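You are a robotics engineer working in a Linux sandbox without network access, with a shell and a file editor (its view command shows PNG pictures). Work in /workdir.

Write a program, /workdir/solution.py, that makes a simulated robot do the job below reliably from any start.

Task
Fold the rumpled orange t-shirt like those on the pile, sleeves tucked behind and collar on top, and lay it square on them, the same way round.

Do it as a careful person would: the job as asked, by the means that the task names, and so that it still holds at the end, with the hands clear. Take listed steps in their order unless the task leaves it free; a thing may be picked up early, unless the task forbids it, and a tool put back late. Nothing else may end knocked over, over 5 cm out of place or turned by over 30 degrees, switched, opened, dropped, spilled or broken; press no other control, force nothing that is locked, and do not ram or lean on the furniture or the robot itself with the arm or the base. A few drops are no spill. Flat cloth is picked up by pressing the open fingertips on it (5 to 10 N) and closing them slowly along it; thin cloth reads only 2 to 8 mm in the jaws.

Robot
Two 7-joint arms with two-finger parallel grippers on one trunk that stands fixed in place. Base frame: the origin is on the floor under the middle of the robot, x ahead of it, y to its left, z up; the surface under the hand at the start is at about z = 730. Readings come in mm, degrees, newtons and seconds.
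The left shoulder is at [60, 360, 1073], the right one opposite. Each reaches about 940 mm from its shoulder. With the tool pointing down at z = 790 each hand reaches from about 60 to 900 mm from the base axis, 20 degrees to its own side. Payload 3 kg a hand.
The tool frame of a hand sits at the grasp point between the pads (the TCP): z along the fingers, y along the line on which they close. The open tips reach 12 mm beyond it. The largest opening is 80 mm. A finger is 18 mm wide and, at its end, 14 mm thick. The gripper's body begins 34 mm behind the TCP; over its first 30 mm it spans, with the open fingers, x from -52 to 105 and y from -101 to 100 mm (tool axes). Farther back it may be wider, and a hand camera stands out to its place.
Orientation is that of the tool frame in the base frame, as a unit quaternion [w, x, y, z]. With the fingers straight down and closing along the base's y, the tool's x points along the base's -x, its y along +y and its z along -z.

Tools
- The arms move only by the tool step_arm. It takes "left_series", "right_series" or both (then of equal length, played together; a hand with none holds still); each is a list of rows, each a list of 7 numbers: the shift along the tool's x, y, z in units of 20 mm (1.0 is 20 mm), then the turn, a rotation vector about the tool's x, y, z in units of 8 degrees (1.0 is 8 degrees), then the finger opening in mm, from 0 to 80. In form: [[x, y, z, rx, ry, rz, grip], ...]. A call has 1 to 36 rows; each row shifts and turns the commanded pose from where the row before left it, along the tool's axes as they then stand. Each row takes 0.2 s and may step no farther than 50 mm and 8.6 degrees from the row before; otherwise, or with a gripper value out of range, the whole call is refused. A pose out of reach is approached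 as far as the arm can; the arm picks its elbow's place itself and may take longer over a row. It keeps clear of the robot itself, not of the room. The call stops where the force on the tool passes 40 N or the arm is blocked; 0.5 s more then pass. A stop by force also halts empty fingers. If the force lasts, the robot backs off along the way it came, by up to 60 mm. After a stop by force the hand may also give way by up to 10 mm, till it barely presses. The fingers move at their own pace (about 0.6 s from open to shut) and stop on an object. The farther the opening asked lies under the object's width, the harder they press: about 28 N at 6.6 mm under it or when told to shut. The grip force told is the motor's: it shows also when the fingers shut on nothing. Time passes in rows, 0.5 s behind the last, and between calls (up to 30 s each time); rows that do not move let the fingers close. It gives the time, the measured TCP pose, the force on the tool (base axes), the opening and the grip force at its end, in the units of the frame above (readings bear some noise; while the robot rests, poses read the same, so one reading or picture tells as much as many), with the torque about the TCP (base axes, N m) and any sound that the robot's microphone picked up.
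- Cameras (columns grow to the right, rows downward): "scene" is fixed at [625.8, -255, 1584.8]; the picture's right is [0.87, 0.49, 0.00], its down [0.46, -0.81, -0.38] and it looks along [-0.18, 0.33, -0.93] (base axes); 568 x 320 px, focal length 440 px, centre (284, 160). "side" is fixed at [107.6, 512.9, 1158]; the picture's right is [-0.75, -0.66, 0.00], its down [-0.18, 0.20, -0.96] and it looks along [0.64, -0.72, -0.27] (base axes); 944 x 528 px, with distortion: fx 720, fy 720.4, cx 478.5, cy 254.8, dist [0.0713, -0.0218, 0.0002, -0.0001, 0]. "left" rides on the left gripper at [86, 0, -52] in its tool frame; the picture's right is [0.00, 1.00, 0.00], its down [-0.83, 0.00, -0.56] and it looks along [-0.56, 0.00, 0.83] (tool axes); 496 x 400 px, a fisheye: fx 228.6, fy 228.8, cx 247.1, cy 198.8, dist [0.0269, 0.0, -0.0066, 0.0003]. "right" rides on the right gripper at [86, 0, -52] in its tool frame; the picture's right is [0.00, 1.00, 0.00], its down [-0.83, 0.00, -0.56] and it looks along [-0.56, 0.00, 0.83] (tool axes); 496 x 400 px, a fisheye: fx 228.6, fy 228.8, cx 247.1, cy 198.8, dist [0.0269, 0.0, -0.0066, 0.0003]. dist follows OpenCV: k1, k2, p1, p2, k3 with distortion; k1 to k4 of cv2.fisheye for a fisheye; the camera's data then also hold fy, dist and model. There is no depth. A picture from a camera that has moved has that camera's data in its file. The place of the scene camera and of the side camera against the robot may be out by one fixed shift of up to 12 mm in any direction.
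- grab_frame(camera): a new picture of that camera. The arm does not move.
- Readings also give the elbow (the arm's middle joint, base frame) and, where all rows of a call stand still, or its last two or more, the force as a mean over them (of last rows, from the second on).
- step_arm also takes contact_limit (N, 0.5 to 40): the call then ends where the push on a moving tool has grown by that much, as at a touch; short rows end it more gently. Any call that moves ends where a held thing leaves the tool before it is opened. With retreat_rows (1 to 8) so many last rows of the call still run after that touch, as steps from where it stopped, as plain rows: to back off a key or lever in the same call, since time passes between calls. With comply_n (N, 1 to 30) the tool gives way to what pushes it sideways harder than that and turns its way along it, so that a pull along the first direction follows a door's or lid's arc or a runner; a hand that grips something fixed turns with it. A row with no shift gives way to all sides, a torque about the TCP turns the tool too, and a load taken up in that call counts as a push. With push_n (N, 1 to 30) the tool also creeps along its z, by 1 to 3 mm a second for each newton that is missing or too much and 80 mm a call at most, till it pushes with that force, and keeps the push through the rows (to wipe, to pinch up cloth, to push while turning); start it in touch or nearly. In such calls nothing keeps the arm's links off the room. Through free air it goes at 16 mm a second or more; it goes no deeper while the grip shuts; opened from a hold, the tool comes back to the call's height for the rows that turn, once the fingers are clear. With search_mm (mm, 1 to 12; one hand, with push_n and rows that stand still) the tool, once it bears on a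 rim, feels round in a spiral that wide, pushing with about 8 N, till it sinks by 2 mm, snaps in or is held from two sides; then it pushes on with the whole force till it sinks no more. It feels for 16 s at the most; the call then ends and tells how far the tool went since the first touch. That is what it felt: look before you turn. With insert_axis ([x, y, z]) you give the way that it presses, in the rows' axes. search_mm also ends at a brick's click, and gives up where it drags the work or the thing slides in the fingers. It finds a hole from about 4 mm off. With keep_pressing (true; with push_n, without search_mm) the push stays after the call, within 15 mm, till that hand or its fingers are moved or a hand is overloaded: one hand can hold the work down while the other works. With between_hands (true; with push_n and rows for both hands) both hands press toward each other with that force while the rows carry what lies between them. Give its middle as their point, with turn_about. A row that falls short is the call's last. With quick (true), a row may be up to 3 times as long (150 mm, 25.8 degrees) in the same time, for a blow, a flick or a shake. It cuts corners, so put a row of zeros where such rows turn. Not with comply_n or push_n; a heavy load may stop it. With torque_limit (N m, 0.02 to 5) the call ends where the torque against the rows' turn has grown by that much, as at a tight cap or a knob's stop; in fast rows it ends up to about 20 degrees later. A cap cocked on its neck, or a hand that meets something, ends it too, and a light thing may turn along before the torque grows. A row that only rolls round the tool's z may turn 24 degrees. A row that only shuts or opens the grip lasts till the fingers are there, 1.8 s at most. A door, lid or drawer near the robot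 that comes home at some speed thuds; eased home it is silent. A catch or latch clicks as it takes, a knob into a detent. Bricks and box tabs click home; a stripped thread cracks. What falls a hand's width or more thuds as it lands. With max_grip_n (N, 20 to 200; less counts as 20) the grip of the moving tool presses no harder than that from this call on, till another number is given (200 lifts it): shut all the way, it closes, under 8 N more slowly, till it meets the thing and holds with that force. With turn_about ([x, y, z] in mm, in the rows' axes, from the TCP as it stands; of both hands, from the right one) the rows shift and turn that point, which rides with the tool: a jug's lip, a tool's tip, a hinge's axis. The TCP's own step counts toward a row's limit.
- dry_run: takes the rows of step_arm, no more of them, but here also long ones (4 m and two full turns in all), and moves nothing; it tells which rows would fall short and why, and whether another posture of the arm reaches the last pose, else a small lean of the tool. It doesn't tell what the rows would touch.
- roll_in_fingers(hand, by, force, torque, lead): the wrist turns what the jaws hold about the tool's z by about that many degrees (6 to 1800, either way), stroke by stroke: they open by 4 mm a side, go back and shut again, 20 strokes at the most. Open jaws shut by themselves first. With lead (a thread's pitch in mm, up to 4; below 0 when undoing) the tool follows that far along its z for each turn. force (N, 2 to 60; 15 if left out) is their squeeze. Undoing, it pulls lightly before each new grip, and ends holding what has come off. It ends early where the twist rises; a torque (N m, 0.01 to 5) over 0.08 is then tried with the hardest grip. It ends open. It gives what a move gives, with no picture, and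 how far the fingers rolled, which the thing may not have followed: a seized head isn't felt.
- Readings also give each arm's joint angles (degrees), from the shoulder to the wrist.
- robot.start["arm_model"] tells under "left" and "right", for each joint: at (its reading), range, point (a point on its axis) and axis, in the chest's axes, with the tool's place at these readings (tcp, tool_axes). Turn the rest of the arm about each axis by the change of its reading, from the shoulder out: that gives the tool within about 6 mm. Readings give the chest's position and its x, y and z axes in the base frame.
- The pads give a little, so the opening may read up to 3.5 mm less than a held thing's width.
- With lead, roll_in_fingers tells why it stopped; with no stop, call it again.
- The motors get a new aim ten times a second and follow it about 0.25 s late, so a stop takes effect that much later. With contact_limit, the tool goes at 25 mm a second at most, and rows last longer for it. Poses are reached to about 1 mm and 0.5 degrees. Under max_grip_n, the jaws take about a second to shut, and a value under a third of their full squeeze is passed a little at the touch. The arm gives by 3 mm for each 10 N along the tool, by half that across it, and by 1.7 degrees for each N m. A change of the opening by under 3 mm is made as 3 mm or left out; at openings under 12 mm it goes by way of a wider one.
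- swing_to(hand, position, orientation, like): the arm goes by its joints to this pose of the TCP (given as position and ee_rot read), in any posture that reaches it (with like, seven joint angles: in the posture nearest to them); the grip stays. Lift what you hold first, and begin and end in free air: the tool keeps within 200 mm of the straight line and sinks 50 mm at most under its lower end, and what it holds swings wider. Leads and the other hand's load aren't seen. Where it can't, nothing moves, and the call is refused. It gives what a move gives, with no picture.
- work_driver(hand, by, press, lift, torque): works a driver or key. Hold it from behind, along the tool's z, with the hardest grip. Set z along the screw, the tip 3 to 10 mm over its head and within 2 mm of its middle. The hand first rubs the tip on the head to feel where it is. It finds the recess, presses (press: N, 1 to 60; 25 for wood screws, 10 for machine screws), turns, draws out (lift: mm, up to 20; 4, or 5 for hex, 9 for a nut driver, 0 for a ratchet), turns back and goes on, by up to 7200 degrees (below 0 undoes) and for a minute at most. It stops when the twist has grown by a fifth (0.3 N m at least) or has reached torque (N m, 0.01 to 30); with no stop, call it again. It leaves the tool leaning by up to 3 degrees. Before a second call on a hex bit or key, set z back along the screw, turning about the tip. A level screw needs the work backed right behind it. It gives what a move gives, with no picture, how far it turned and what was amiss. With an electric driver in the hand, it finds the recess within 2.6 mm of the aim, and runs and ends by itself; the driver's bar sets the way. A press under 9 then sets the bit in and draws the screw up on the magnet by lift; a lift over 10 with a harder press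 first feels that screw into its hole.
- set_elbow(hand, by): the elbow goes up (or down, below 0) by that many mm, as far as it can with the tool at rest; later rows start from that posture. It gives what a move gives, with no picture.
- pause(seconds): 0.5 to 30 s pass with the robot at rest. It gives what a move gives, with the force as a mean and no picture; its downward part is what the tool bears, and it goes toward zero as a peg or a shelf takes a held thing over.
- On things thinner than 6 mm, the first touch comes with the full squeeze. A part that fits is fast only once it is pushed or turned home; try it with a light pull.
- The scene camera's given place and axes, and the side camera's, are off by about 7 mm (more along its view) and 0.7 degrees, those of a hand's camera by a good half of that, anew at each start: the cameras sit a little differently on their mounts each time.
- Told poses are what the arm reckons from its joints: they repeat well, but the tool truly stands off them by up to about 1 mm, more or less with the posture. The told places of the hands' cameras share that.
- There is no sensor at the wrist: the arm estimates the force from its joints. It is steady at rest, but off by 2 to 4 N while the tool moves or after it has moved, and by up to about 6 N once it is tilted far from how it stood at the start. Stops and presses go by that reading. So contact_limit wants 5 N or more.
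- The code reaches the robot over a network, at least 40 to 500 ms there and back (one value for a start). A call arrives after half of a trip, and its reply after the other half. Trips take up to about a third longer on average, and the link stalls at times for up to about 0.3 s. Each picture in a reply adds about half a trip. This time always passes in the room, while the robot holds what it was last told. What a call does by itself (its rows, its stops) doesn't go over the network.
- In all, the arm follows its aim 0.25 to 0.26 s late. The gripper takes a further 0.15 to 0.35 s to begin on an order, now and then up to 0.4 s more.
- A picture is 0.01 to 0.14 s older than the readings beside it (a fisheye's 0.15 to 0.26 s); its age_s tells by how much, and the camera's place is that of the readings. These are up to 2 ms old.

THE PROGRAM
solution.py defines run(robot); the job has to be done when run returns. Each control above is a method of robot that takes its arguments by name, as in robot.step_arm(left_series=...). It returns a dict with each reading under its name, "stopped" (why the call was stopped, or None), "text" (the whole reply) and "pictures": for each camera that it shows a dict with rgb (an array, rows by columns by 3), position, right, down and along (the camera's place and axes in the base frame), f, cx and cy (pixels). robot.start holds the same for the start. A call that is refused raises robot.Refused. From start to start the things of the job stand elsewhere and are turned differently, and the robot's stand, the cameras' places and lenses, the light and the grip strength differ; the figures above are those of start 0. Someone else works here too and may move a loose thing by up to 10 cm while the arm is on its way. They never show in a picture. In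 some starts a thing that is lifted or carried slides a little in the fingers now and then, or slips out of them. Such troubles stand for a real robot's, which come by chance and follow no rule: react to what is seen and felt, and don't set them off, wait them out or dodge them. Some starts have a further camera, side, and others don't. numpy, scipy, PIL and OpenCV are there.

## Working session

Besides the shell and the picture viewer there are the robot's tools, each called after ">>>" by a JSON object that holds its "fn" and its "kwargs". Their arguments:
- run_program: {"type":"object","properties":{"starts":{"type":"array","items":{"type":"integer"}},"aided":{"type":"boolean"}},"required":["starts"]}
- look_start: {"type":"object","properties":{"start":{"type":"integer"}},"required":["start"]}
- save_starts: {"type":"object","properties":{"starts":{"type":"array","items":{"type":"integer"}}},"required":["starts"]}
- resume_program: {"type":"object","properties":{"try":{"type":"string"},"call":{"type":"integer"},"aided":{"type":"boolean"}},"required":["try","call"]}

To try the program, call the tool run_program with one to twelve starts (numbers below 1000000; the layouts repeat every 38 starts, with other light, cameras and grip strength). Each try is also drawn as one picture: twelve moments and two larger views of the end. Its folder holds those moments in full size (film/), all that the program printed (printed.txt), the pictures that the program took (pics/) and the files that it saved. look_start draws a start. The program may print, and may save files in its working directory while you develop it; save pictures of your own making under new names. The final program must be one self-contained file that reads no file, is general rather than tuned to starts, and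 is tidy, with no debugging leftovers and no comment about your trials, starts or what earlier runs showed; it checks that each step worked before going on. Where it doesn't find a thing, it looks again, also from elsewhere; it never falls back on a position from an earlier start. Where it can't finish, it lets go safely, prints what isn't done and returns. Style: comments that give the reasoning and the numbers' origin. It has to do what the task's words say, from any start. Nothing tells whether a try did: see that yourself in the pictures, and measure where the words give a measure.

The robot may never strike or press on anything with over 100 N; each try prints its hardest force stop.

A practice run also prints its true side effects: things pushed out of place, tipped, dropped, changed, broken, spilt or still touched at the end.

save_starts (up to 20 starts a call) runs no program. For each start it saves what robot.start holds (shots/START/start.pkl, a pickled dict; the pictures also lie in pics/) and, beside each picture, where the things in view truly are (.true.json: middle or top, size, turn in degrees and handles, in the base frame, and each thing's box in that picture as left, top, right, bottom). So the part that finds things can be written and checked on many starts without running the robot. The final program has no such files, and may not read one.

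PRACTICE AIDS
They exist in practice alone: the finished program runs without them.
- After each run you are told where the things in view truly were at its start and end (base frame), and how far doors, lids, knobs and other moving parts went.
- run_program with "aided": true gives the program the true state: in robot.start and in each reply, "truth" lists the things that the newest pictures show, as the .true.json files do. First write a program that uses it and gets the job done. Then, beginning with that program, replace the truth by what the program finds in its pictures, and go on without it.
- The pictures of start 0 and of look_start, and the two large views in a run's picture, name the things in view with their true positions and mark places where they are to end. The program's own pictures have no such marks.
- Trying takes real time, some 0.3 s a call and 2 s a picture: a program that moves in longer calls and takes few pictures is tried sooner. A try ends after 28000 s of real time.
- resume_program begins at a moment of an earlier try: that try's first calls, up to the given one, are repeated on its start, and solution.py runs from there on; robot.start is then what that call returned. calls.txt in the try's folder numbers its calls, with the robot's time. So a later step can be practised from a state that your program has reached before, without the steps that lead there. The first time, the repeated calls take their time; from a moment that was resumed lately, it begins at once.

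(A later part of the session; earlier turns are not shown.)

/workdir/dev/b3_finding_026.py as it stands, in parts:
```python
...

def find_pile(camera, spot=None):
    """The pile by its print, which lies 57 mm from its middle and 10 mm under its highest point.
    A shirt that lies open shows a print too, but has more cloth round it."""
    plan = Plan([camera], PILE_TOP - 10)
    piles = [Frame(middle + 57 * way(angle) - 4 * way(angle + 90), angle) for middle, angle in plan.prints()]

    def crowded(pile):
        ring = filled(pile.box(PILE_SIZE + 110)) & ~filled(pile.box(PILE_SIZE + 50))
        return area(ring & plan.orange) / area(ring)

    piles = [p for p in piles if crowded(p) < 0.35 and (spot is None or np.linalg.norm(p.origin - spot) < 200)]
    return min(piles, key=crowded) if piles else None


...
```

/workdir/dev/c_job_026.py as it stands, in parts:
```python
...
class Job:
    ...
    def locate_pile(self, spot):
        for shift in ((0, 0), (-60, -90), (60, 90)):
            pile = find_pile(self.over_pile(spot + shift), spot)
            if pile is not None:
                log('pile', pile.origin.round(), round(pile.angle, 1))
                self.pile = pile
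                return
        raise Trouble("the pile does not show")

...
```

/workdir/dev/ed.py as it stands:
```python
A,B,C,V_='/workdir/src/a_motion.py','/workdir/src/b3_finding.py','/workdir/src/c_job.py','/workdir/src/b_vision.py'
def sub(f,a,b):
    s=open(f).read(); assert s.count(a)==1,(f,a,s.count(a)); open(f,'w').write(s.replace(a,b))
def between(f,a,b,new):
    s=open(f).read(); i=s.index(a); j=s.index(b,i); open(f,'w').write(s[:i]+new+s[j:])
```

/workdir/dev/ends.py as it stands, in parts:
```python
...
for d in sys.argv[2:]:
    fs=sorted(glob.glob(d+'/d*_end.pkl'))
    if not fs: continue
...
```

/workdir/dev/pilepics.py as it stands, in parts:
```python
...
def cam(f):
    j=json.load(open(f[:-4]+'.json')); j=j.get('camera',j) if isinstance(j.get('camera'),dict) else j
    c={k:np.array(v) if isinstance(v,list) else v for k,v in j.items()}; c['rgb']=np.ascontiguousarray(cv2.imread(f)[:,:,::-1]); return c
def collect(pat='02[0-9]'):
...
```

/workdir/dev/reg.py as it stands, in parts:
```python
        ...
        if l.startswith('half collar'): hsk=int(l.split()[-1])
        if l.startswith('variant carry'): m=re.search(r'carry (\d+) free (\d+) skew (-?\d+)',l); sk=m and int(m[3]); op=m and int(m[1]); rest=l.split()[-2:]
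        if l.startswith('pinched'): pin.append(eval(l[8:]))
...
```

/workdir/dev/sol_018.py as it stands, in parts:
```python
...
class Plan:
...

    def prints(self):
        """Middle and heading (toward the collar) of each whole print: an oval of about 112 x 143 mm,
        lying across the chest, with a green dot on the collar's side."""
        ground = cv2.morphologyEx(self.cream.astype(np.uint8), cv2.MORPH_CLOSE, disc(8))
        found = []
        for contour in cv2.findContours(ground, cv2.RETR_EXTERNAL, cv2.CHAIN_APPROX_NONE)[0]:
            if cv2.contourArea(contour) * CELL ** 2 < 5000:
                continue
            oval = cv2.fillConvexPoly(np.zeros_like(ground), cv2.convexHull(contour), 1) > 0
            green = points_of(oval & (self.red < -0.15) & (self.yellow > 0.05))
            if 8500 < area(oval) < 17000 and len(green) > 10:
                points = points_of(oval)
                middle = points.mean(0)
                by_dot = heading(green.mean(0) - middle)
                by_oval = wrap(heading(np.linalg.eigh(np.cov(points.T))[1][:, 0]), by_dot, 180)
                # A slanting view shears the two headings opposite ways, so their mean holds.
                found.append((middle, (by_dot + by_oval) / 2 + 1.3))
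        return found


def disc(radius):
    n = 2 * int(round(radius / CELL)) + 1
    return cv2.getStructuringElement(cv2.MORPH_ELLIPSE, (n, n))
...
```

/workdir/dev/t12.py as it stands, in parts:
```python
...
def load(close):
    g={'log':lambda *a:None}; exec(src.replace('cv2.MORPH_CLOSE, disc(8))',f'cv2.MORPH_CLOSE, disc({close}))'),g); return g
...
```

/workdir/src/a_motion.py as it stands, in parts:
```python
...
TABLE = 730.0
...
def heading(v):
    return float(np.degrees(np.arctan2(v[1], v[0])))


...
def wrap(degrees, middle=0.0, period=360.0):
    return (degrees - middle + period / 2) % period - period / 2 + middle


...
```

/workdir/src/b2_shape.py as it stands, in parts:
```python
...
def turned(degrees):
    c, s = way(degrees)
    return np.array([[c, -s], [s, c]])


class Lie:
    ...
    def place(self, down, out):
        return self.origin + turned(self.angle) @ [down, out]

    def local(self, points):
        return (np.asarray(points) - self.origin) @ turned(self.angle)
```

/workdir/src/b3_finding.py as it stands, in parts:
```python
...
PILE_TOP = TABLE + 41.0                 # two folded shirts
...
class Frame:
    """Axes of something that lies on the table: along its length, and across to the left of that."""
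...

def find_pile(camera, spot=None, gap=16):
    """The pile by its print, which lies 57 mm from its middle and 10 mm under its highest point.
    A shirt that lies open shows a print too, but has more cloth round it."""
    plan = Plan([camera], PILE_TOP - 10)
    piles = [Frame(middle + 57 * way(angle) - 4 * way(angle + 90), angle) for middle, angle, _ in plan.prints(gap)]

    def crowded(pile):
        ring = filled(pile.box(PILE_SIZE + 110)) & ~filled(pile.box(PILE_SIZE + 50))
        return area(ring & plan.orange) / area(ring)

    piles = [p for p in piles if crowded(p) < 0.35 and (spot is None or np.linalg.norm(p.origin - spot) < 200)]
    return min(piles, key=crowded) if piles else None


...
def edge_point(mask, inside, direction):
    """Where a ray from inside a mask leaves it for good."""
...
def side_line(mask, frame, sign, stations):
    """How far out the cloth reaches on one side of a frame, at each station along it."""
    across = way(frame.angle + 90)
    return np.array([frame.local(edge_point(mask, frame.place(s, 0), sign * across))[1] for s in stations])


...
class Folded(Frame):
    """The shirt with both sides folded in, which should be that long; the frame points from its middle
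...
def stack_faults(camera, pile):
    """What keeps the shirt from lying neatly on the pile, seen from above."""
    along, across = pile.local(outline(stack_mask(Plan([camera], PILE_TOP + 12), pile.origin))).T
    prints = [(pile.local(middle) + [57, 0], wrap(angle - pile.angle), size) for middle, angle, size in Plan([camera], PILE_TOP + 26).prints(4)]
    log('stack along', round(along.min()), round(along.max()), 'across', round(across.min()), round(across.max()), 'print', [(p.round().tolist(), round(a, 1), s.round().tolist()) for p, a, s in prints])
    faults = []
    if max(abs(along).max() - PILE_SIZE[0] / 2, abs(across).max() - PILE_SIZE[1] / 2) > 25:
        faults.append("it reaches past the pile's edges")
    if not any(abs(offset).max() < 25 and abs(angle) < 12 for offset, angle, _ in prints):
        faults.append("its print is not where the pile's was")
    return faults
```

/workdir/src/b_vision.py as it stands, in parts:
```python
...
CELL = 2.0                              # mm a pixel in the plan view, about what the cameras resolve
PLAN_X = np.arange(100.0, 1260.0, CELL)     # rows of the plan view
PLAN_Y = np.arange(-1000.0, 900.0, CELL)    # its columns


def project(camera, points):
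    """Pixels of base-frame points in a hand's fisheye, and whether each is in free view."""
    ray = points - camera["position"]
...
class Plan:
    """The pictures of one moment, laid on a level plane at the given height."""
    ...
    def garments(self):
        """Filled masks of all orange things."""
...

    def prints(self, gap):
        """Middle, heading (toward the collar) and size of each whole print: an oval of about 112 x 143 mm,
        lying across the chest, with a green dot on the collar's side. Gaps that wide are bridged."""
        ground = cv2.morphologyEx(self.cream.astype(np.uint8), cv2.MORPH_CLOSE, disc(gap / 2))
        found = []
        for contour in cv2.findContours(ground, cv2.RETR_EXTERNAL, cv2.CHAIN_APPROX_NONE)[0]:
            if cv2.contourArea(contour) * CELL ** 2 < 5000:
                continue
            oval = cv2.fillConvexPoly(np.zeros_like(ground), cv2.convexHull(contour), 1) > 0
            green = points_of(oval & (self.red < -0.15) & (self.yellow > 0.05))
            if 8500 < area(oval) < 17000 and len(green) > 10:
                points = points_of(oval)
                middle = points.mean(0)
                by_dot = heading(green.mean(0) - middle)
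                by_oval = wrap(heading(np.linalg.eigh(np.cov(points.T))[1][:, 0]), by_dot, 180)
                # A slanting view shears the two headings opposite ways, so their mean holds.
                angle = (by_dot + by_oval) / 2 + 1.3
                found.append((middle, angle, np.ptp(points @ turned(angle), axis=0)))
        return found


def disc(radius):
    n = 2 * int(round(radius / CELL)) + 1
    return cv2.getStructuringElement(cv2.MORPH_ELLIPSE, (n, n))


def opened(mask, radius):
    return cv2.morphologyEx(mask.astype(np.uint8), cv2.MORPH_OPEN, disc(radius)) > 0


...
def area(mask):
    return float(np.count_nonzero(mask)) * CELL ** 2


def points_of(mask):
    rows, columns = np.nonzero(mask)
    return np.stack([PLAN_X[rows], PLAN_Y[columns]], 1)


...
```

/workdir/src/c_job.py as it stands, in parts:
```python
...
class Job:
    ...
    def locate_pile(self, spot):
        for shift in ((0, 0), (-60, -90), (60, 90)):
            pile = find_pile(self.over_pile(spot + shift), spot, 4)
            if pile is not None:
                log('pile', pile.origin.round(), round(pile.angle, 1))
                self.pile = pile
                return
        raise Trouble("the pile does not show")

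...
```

```bash
cd /workdir; cat > /tmp/e28a.py <<'EOF'
from ed import *
between(V_,'''    def prints(self, gap):''','''def disc(radius):''','''    def prints(self):
        """Each print that shows its four darkest dots: the middle and the heading (toward the collar)
        of the folded shirt that would bear it, and by how many mm the dots are out of their pattern."""
        red, yellow = self.red, self.yellow
        colours = [(red < -0.2) & (yellow > 0.2), (red < 0.1) & (yellow < -0.25), (red > 0.72) & (yellow < 0.36), (red > 0.25) & (yellow < -0.25)]
        spots = []
        for colour in colours:
            _, _, sizes, middles = cv2.connectedComponentsWithStats(colour.astype(np.uint8))
            dot = abs(sizes[:, cv2.CC_STAT_AREA] * CELL ** 2 - 260) < 200
            spots.append([PLAN_X[0], PLAN_Y[0]] + CELL * middles[dot, ::-1])
        found = []
        for green in spots[0]:
            for dots in itertools.product(*(s[np.linalg.norm(s - green, axis=1) < 90] for s in spots[1:])):
                seen = np.array([green, *dots])
                spread = (DOTS - DOTS.mean(0)).T @ seen
                angle = heading([spread[0, 0] + spread[1, 1], spread[0, 1] - spread[1, 0]])
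                middles = seen - DOTS @ turned(angle).T
                found.append((middles.mean(0), angle, np.linalg.norm(middles - middles.mean(0), axis=1).max()))
        return sorted((f for f in found if f[2] < 15), key=lambda f: f[2])


''')
sub(V_,'''PLAN_Y = np.arange(-1000.0, 900.0, CELL)    # its columns
''','''PLAN_Y = np.arange(-1000.0, 900.0, CELL)    # its columns
# The print's green, blue, red and purple dots (260 mm2 each), measured on the pile:
# mm from its middle toward the collar, and to the left.
DOTS = np.array([(-14.3, 3.6), (-29.1, -30.8), (-57.1, 52.9), (-83.9, 23.5)])
''')
between(B,'''def find_pile(''','''    def crowded''','''def find_pile(camera, spot=None):
    """The pile by its print, which lies 10 mm under its highest point.
    A shirt that lies open shows a print too, but has more cloth round it."""
    plan = Plan([camera], PILE_TOP - 10)
    piles = [Frame(middle, angle) for middle, angle, misfit in plan.prints() if misfit < 7]

''')
sub(C,'spot + shift), spot, 4)','spot + shift), spot)')
between(B,'''    prints = [(pile.local(middle) + [57, 0]''','''    faults = []''','''    prints = [(pile.local(middle), wrap(angle - pile.angle), misfit) for middle, angle, misfit in Plan([camera], PILE_TOP + 26).prints()]
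    log('stack along', round(along.min()), round(along.max()), 'across', round(across.min()), round(across.max()), 'print', [(p.round().tolist(), round(a, 1), round(s, 1)) for p, a, s in prints])
''')
EOF
PYTHONPATH=dev python3 /tmp/e28a.py; cat > dev/t15.py <<'EOF'
import sys,numpy as np,cv2,pickle
sys.path.insert(0,'/workdir/dev')
from pilepics import *
log=lambda *a:None
exec(''.join(open(f'/workdir/src/{f}.py').read() for f in ('a_motion','b_vision','b2_shape','b3_finding')))
S=collect(); res={}
for i,(f,P,k) in enumerate(S):
    if k=='close' and f[14:17] in('024','025') and i%5: continue
    c=cam(f); p=find_pile(c); fr=Frame(P[:2],P[2]); pr=Plan([c],PILE_TOP-10).prints()
    e=[*fr.local(p.origin),p.angle-P[2],pr[0][2]] if p else [np.nan]*4
    if p is None and k!='far1' or abs(e[2])>3: print(f,k,np.round(e,1),[round(x[2],1) for x in pr])
    res.setdefault(k,[]).append(e)
for k,v in res.items():
    v=np.array(v); print(k,'missing',np.isnan(v[:,0]).sum(0),'of',len(v),np.nanmedian(v,0).round(1),np.nanstd(v,0).round(1),np.nanmax(abs(v),0).round(1))
EOF
python3 dev/t15.py
```

```text
far0 missing 0 of 45 [-1.4 -1.6 -0.6  1.5] [4.1 3.9 0.5 0.7] [13.  10.8  1.4  2.8]
far1 missing 7 of 45 [ 1.  -0.3 -0.5  0.9] [4.1 3.7 0.6 0.6] [12.2  8.7  2.6  2.7]
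close missing 0 of 192 [-0.1  0.3 -0.   0.5] [3.6 2.9 0.4 0.3] [10.   7.2  1.3  1.7]
```

```bash
cd /workdir; python3 - <<'EOF'
import glob,cv2,numpy as np
ims=[]
for r,n in [(27,5),(27,14),(27,22),(27,32),(26,5),(26,33),(27,6),(27,0),(27,12),(27,33),(26,14),(26,0)]:
    d=f'runs/0{r}_start{n}'
    for pat in ('carry_side','end_side'):
        fs=sorted(glob.glob(f'{d}/s*{pat}.jpg'))
        if not fs: ims.append(np.zeros((330,330,3),np.uint8)); continue
        im=cv2.imread(fs[0]); b,g,rr=[im[...,k].astype(float)+3 for k in range(3)]
        m=cv2.morphologyEx(((rr/g>1.45)&(g/b>1.2)&(rr>50)).astype(np.uint8),cv2.MORPH_OPEN,np.ones((5,5)))
        ys,xs=np.nonzero(m); x0,x1,y0,y1=*np.percentile(xs,[1,99]),*np.percentile(ys,[1,99]); W=max(x1-x0,y1-y0)*1.15; k=330/W
        o=cv2.warpAffine(im,np.array([[k,0,165-k*(x0+x1)/2],[0,k,165-k*(y0+y1)/2]]),(330,330),flags=cv2.INTER_CUBIC)
        o=np.clip(255*(o/255.)**0.7,0,255).astype(np.uint8)
        cv2.putText(o,f'{r}_{n}',(4,14),0,0.5,(0,160,0),2); ims.append(o)
cv2.imwrite('view/a.jpg',np.vstack([np.hstack(ims[i:i+6]) for i in range(0,len(ims),6)]),[1,90])
EOF
```

```text
Traceback (most recent call last):
  File "<stdin>", line 10, in <module>
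IndexError: index 0 is out of bounds for axis 0 with size 0
```

View /workdir/view/a.jpg

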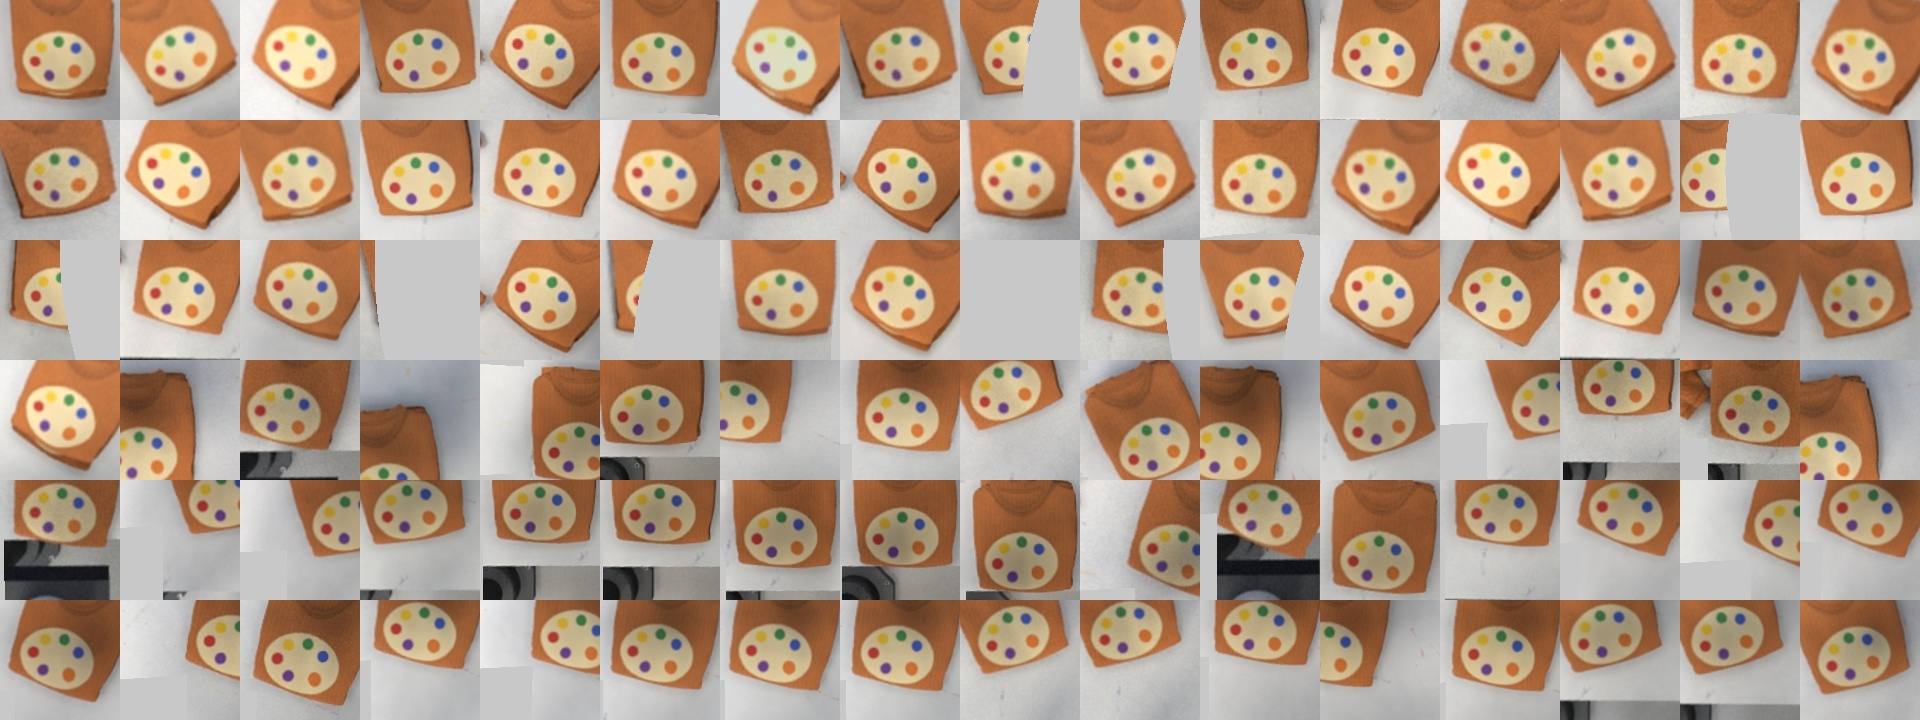

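```bash
cd /workdir; cat > dev/hangs.py <<'EOF'
import glob,cv2,numpy as np,sys
ims=[]
for a in sys.argv[2].split(','):
    r,n=a.split('_'); d=f'/workdir/runs/0{r}_start{n}'
    for pat in sys.argv[1].split(','):
        fs=sorted(glob.glob(f'{d}/s*{pat}.jpg')); o=np.zeros((330,330,3),np.uint8)
        if fs:
            im=cv2.imread(fs[0]); b,g,rr=[im[...,k].astype(float)+3 for k in range(3)]
            m=cv2.morphologyEx(((rr/g>1.45)&(g/b>1.2)&(rr>50)).astype(np.uint8),cv2.MORPH_OPEN,np.ones((5,5)))
            ys,xs=np.nonzero(m)
            if len(xs):
                x0,x1,y0,y1=*np.percentile(xs,[1,99]),*np.percentile(ys,[1,99]); W=max(x1-x0,y1-y0)*1.15; k=330/W
                o=cv2.warpAffine(im,np.array([[k,0,165-k*(x0+x1)/2],[0,k,165-k*(y0+y1)/2]]),(330,330),flags=cv2.INTER_CUBIC)
                o=np.clip(255*(o/255.)**0.7,0,255).astype(np.uint8)
        cv2.putText(o,a,(4,14),0,0.5,(0,160,0),2); ims.append(o)
while len(ims)%6: ims.append(ims[0]*0)
cv2.imwrite('/workdir/view/a.jpg',np.vstack([np.hstack(ims[i:i+6]) for i in range(0,len(ims),6)]),[1,90])
EOF
python3 dev/hangs.py carry_side,end_side 27_5,27_14,27_22,27_32,26_5,26_33,27_6,27_0,27_12,27_33,26_14,26_0 && echo done
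```

```text
done
```

View /workdir/view/a.jpg

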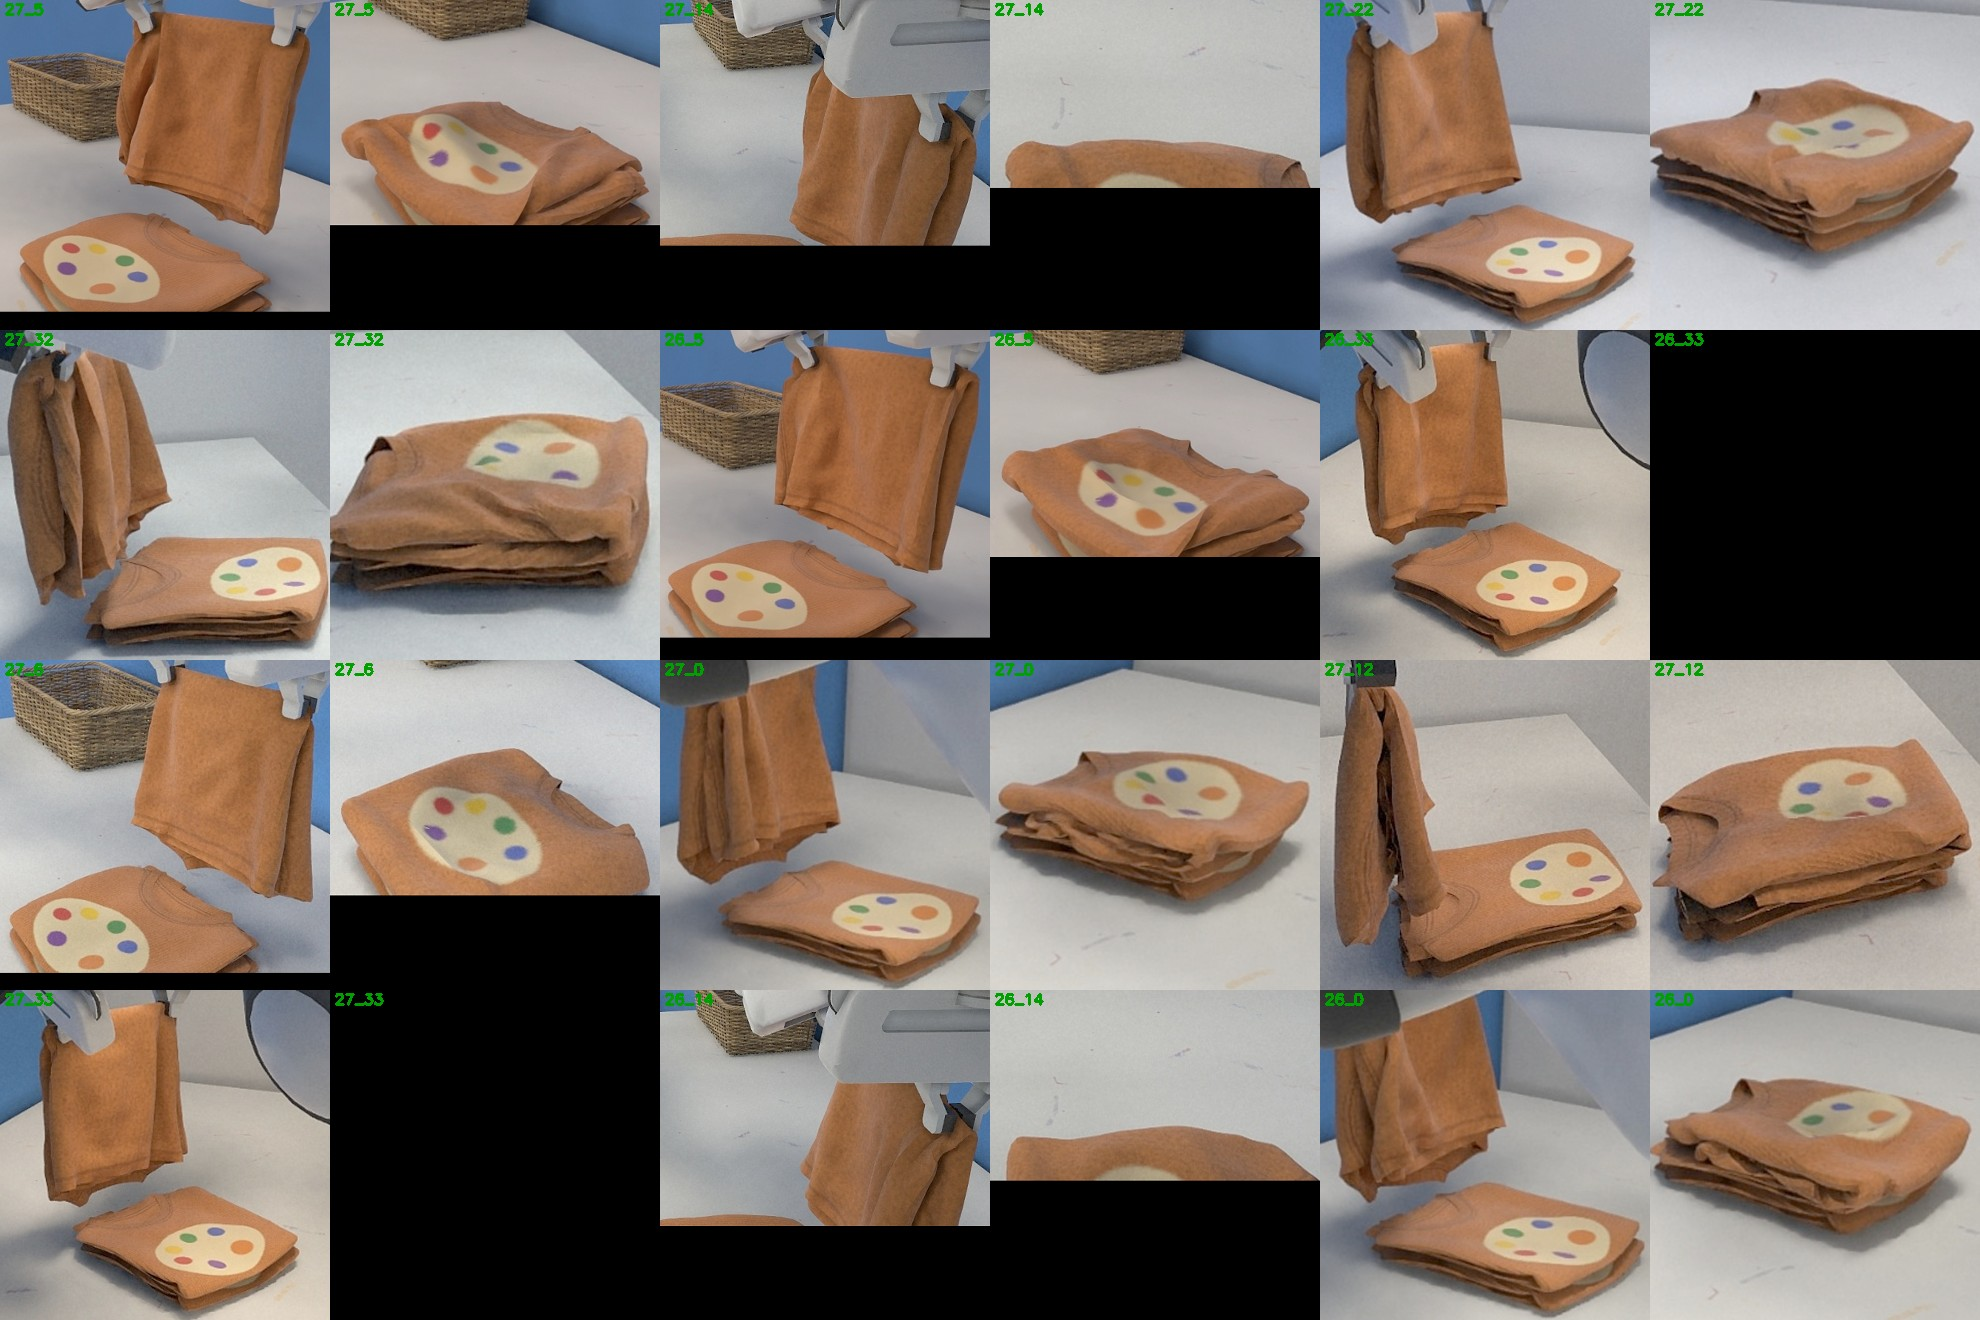

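```bash
cd /workdir; cat > dev/t16.py <<'EOF'
import sys,numpy as np,cv2,pickle,glob,re
log=lambda *a:None
exec(''.join(open(f'/workdir/src/{f}.py').read() for f in ('a_motion','b_vision','b2_shape','b3_finding')))
PL={'26_0':0,'26_5':2,'26_6':.5,'26_11':1,'26_12':2,'26_14':.5,'26_25':.5,'26_30':2,'26_32':.5,'26_33':1.5,'27_0':0,'27_5':2,'27_6':0,'27_11':0,'27_12':0,'27_14':1.5,'27_19':2,'27_22':1.5,'27_25':0,'27_30':1,'27_32':2,'27_33':0}
rows=[]
for k,pl in sorted(PL.items(),key=lambda x:x[1]):
    r,n=k.split('_'); d=f'runs/0{r}_start{n}/'
    end=sorted(glob.glob(d+'d*_end.pkl'))[0]; f=[x for x in sorted(glob.glob(d+'d*_packet.pkl')) if x<end][-1]
    plan=Plan(pickle.load(open(f,'rb')),TABLE+12); m=max((opened(m,5) for m in plan.garments()),key=lambda m:points_of(m)[:,1].mean()+area(m)/1000)
    F=Folded(plan,m,242) if 1 else 0
    st=-F.length/2+np.array([15,30,60]); near,far=side_line(m,F,1,st),-side_line(m,F,-1,st)
    L=open(d+'log.txt').read(); i=L.index('variant carry'); T=L[i:]; pin=re.search(r'pinched (.*)',T)[1]; ab=re.search(r'abreast (.*)',T)[1]
    pit=re.findall(r'float64\(([-\d.]+)\)',ab); sk=re.search(r'skew (-?\d+)',T)[1]
    e=[F.local(edge_point(m,F.place(0,t),-F.along))[0]+F.length/2 for t in (87,40,0,-40,-87)]
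    print(k,pl,'near',near.round(),'far',far.round(),pin.replace("'",''),pit,'sk',sk,'end',np.round(e))
EOF
python3 dev/t16.py
```

```text
26_0 0 near [ 98. 105. 109.] far [104. 107. 109.] {left: 7.9, right: 5.3} ['20.0', '1.0'] sk -2 end [ 7. -0. -3. -2. 11.]
27_0 0 near [108. 107. 106.] far [ 90. 108. 105.] {left: 7.6, right: 5.0} ['20.0', '2.0'] sk -6 end [ 1. -3. -1.  3. 13.]
27_6 0 near [102. 101. 103.] far [101. 104. 102.] {left: 8.2, right: 4.6} ['20.0', '0.0'] sk -7 end [-4. -1.  2.  3. 10.]
27_11 0 near [ 76. 116. 111.] far [110. 113. 114.] {left: 7.8, right: 6.1} ['8.0', '20.0'] sk 10 end [15. 10.  5. -2. -4.]
27_12 0 near [110. 108. 108.] far [105. 107. 107.] {left: 5.3, right: 4.4} ['20.0', '3.0'] sk -6 end [-1. -0. -0.  5. 12.]
27_25 0 near [110. 107. 110.] far [ 95. 110. 111.] {left: 9.0, right: 7.0} ['20.0', '0.0'] sk -5 end [ 3.  0. -4.  5. 13.]
27_33 0 near [105. 104. 107.] far [ 98. 107. 106.] {left: 7.7, right: 5.6} ['19.0', '9.0'] sk -5 end [ 1. -1. -1.  3. 11.]
26_6 0.5 near [112. 110. 111.] far [111. 111. 112.] {left: 9.3, right: 8.4} ['20.0', '0.0'] sk -5 end [-1.  0. -1.  4.  9.]
26_14 0.5 near [108. 108. 105.] far [106. 108. 105.] {left: 8.1, right: 4.5} ['20.0', '0.0'] sk 4 end [ 7.  3. -1. -1.  0.]
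26_25 0.5 near [ 58. 114. 114.] far [102. 114. 117.] {left: 8.7, right: 7.0} ['20.0', '0.0'] sk 11 end [21.  9.  2. -4. -1.]
26_32 0.5 near [114. 114. 113.] far [111. 115. 113.] {left: 8.1, right: 8.1} ['18.0', '10.0'] sk -2 end [ 5.  1. -2.  1.  9.]
26_11 1 near [111. 109. 110.] far [110. 112. 111.] {left: 7.3, right: 4.4} ['8.0', '20.0'] sk 1 end [ 3.  1.  1. -0.  2.]
27_30 1 near [91. 94. 99.] far [92. 95. 97.] {left: 8.2, right: 1.7} ['20.0', '7.0'] sk -8 end [-3. -1.  2.  5. 13.]
26_33 1.5 near [106. 108. 110.] far [103. 114. 109.] {left: 8.8, right: 6.2} ['17.0', '11.0'] sk -2 end [ 4.  0. -4. -1.  8.]
27_14 1.5 near [111. 111. 107.] far [110. 112. 112.] {left: 9.7, right: 8.3} ['20.0', '0.0'] sk 2 end [ 9.  3. -3. -2.  4.]
27_22 1.5 near [103. 104. 104.] far [ 96. 105. 103.] {left: 7.6, right: 6.5} ['19.0', '9.0'] sk -7 end [-0. -1. -1.  3. 14.]
26_5 2 near [113. 114. 114.] far [102. 111. 117.] {left: 8.5, right: 7.5} ['19.0', '9.0'] sk -2 end [ 6.  1. -4. -1. 10.]
26_12 2 near [111. 110. 111.] far [112. 113. 110.] {left: 8.4, right: 3.7} ['20.0', '2.0'] sk 3 end [ 8.  2. -1. -1.  2.]
26_30 2 near [109. 109. 112.] far [ 88. 112. 113.] {left: 6.3, right: 6.6} ['19.0', '9.0'] sk -9 end [-2. -1.  3.  8. 15.]
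27_5 2 near [105. 105. 107.] far [ 80. 110. 118.] {left: 9.2, right: 6.8} ['17.0', '11.0'] sk -9 end [-2. -2. -2.  6. 16.]
27_19 2 near [ 88. 112. 109.] far [110. 109. 106.] {left: 7.8, right: 6.5} ['15.0', '13.0'] sk 8 end [15.  6.  0. -2. -1.]
27_32 2 near [109. 107. 110.] far [ 92. 114. 113.] {left: 8.4, right: 6.7} ['17.0', '11.0'] sk -3 end [ 5.  2. -3. -2. 11.]
```

```bash
cd /workdir; python3 - <<'EOF'
import re,numpy as np,glob
PL={'26_0':0,'26_5':2,'26_6':.5,'26_11':1,'26_12':2,'26_14':.5,'26_25':.5,'26_30':2,'26_32':.5,'26_33':1.5,'27_0':0,'27_5':2,'27_6':0,'27_11':0,'27_12':0,'27_14':1.5,'27_19':2,'27_22':1.5,'27_25':0,'27_30':1,'27_32':2,'27_33':0}
for k,pl in sorted(PL.items(),key=lambda x:x[1]):
    r,n=k.split('_'); L=open(f'runs/0{r}_start{n}/log.txt').read(); i=L.index('variant carry')
    c=np.array(eval(re.findall(r' corners=(\S+)',L[:i])[-1]),float); T=L[i:].split('\n')
    j=[m for m,l in enumerate(T) if 'push_n' in l][0]; g=lambda l,h:np.array(eval(re.search(r'\| '+h+r' (\S+)',l)[1]),float)
    a,b=g(T[j],'l'),g(T[j],'r'); u=(a-b)[:2]; u/=np.linalg.norm(u); v=np.array([-u[1],u[0]]); o=(a+b)[:2]/2
    loc=np.column_stack([(c[:,:2]-o)@u,(c[:,:2]-o)@v]); loc=loc[np.argsort(np.arctan2(loc[:,1]-100,loc[:,0]))]
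    print(k,pl,'corners',loc.round().astype(int).tolist(),'z',a[2],b[2],'pre',(g(T[j-1],'l')-a).round(),(g(T[j-1],'r')-b).round(),re.findall(r'F(\S+)',T[j]),'hang',[re.findall(r'q(\S+)',l) for l in T[j+2:j+4] if 'step' in l][0])
EOF
python3 dev/sheet.py 023 all 'd\d\d_end' 7 160 0.85
```

```text
26_0 0 corners [[-95, -12], [107, -9], [102, 207], [-105, 204]] z 753.0 749.0 pre [1. 0. 4.] [-2. -2.  5.] ['[2,-1,5]', '[0,0,7]'] hang ['[24,62,30,47,-10,43,-55]', '[11,28,-16,88,9,65,-98]']
27_0 0 corners [[-109, -7], [113, -8], [103, 209], [-82, 212]] z 754.0 751.0 pre [ 1. -1.  3.] [-1.  0.  3.] ['[3,-1,7]', '[1,-1,8]'] hang ['[26,61,27,46,-7,47,-53]', '[10,27,-15,89,9,65,-100]']
27_6 0 corners [[-100, -13], [102, -12], [130, 189], [-90, 212]] z 750.0 750.0 pre [2. 0. 7.] [1. 0. 4.] ['[2,1,7]', '[1,-1,7]'] hang ['[33,46,26,66,-9,54,-28]', '[37,5,-46,121,4,56,-110]']
27_11 0 corners [[-120, -13], [100, -14], [82, 196], [-115, 204]] z 752.0 749.0 pre [0. 0. 3.] [-4. -3.  8.] ['[-1,-1,8]', '[0,-2,7]'] hang ['[20,62,26,44,-16,50,-80]', '[-46,38,60,100,-20,50,-51]']
27_12 0 corners [[-107, -1], [109, -3], [119, 202], [-93, 212]] z 754.0 749.0 pre [2. 0. 3.] [-2. -1.  5.] ['[0,-3,6]', '[0,-3,6]'] hang ['[28,57,25,46,-7,61,-47]', '[16,19,-21,101,10,62,-101]']
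27_25 0 corners [[-109, -15], [104, -18], [118, 208], [-97, 203]] z 753.0 749.0 pre [1. 0. 4.] [ 1. -1.  5.] ['[0,2,8]', '[-1,-1,8]'] hang ['[28,57,31,50,-8,69,-65]', '[33,-6,-37,136,-6,50,-69]']
27_33 0 corners [[-102, -12], [106, -6], [112, 206], [-84, 215]] z 752.0 751.0 pre [3. 1. 4.] [-1. -1.  4.] ['[-2,0,8]', '[1,-1,6]'] hang ['[21,60,27,46,-2,52,-91]', '[6,13,-3,110,10,53,-66]']
26_6 0.5 corners [[-115, -6], [112, -11], [127, 184], [-98, 209]] z 754.0 753.0 pre [2. 0. 3.] [1. 0. 2.] ['[2,0,7]', '[0,-2,6]'] hang ['[32,46,25,67,-9,54,-29]', '[28,4,-37,122,3,55,-110]']
26_14 0.5 corners [[-110, -13], [106, -14], [103, 201], [-107, 203]] z 750.0 747.0 pre [2. 0. 7.] [-1. -1.  7.] ['[0,1,8]', '[2,2,6]'] hang ['[36,65,31,46,-10,32,-56]', '[30,11,-48,118,9,56,-105]']
26_25 0.5 corners [[-114, -17], [108, -13], [79, 207], [-120, 184]] z 751.0 750.0 pre [3. 0. 6.] [-1.  0.  4.] ['[-1,2,8]', '[0,-1,6]'] hang ['[27,61,34,47,-10,55,-74]', '[29,-1,-36,129,-1,52,-71]']
26_32 0.5 corners [[-120, -6], [113, -12], [94, 205], [-102, 209]] z 752.0 749.0 pre [1. 0. 5.] [-1. -1.  7.] ['[0,3,8]', '[0,-3,6]'] hang ['[24,62,22,45,2,48,-88]', '[1,19,0,105,11,53,-73]']
26_11 1 corners [[-115, -16], [109, -11], [69, 215], [-107, 214]] z 750.0 750.0 pre [ 0. -1.  6.] [-4. -3.  7.] ['[-1,0,8]', '[0,-2,7]'] hang ['[16,65,34,43,-25,47,-85]', '[-44,37,58,102,-20,46,-43]']
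27_30 1 corners [[-84, -16], [105, -10], [119, 208], [-91, 195]] z 753.0 745.0 pre [ 0. -2.  4.] [-1.  0.  9.] ['[2,1,7]', '[-1,-1,6]'] hang ['[39,36,11,120,-29,17,79]']
26_33 1.5 corners [[-106, -10], [111, -10], [107, 194], [-107, 193]] z 752.0 750.0 pre [2. 0. 5.] [-2. -2.  6.] ['[-1,1,8]', '[0,-2,8]'] hang ['[24,62,22,44,0,49,-90]', '[5,15,-4,110,14,51,-70]']
27_14 1.5 corners [[-112, -15], [109, -14], [80, 220], [-113, 192]] z 752.0 751.0 pre [ 3. -2.  5.] [ 1. -1.  3.] ['[-1,2,8]', '[0,0,6]'] hang ['[36,62,28,46,-11,43,-44]', '[31,13,-48,117,12,55,-112]']
27_22 1.5 corners [[-105, -6], [109, -9], [105, 211], [-86, 206]] z 752.0 750.0 pre [2. 1. 4.] [ 0. -1.  5.] ['[0,0,8]', '[-2,-1,7]'] hang ['[22,60,22,45,3,50,-92]', '[6,17,-3,106,11,54,-68]']
26_5 2 corners [[-114, -17], [111, -11], [100, 215], [-108, 191]] z 753.0 751.0 pre [2. 0. 4.] [0. 0. 4.] ['[1,0,8]', '[-2,-2,7]'] hang ['[29,59,18,47,0,49,-51]', '[-4,29,0,86,10,67,-103]']
26_12 2 corners [[-102, -10], [112, -8], [100, 204], [-117, 197]] z 753.0 745.0 pre [3. 0. 5.] [-2. -1.  9.] ['[2,-2,6]', '[-2,-3,6]'] hang ['[22,37,21,82,-6,44,-20]', '[13,30,-9,85,7,66,-117]']
26_30 2 corners [[-104, -16], [122, -11], [101, 227], [-102, 191]] z 754.0 751.0 pre [2. 1. 2.] [-2. -2.  4.] ['[1,1,6]', '[-2,0,5]'] hang ['[25,61,18,45,5,45,-69]', '[-4,33,4,80,7,67,-90]']
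27_5 2 corners [[-108, -11], [105, -16], [100, 211], [-84, 204]] z 753.0 753.0 pre [1. 1. 3.] [-1.  0.  3.] ['[1,2,7]', '[-1,-2,6]'] hang ['[32,56,13,46,1,57,-42]', '[-2,30,0,82,11,71,-109]']
27_19 2 corners [[-119, -7], [94, -10], [71, 223], [-124, 195]] z 752.0 750.0 pre [3. 1. 4.] [-2. -2.  5.] ['[-3,0,8]', '[-2,-1,5]'] hang ['[24,60,13,46,3,44,-56]', '[1,53,5,47,10,76,-100]']
27_32 2 corners [[-113, -11], [114, -2], [110, 189], [-99, 206]] z 753.0 749.0 pre [ 0. -1.  4.] [-2. -1.  7.] ['[0,2,8]', '[0,-2,7]'] hang ['[24,60,20,45,1,53,-82]', '[3,19,-1,104,13,54,-77]']
```

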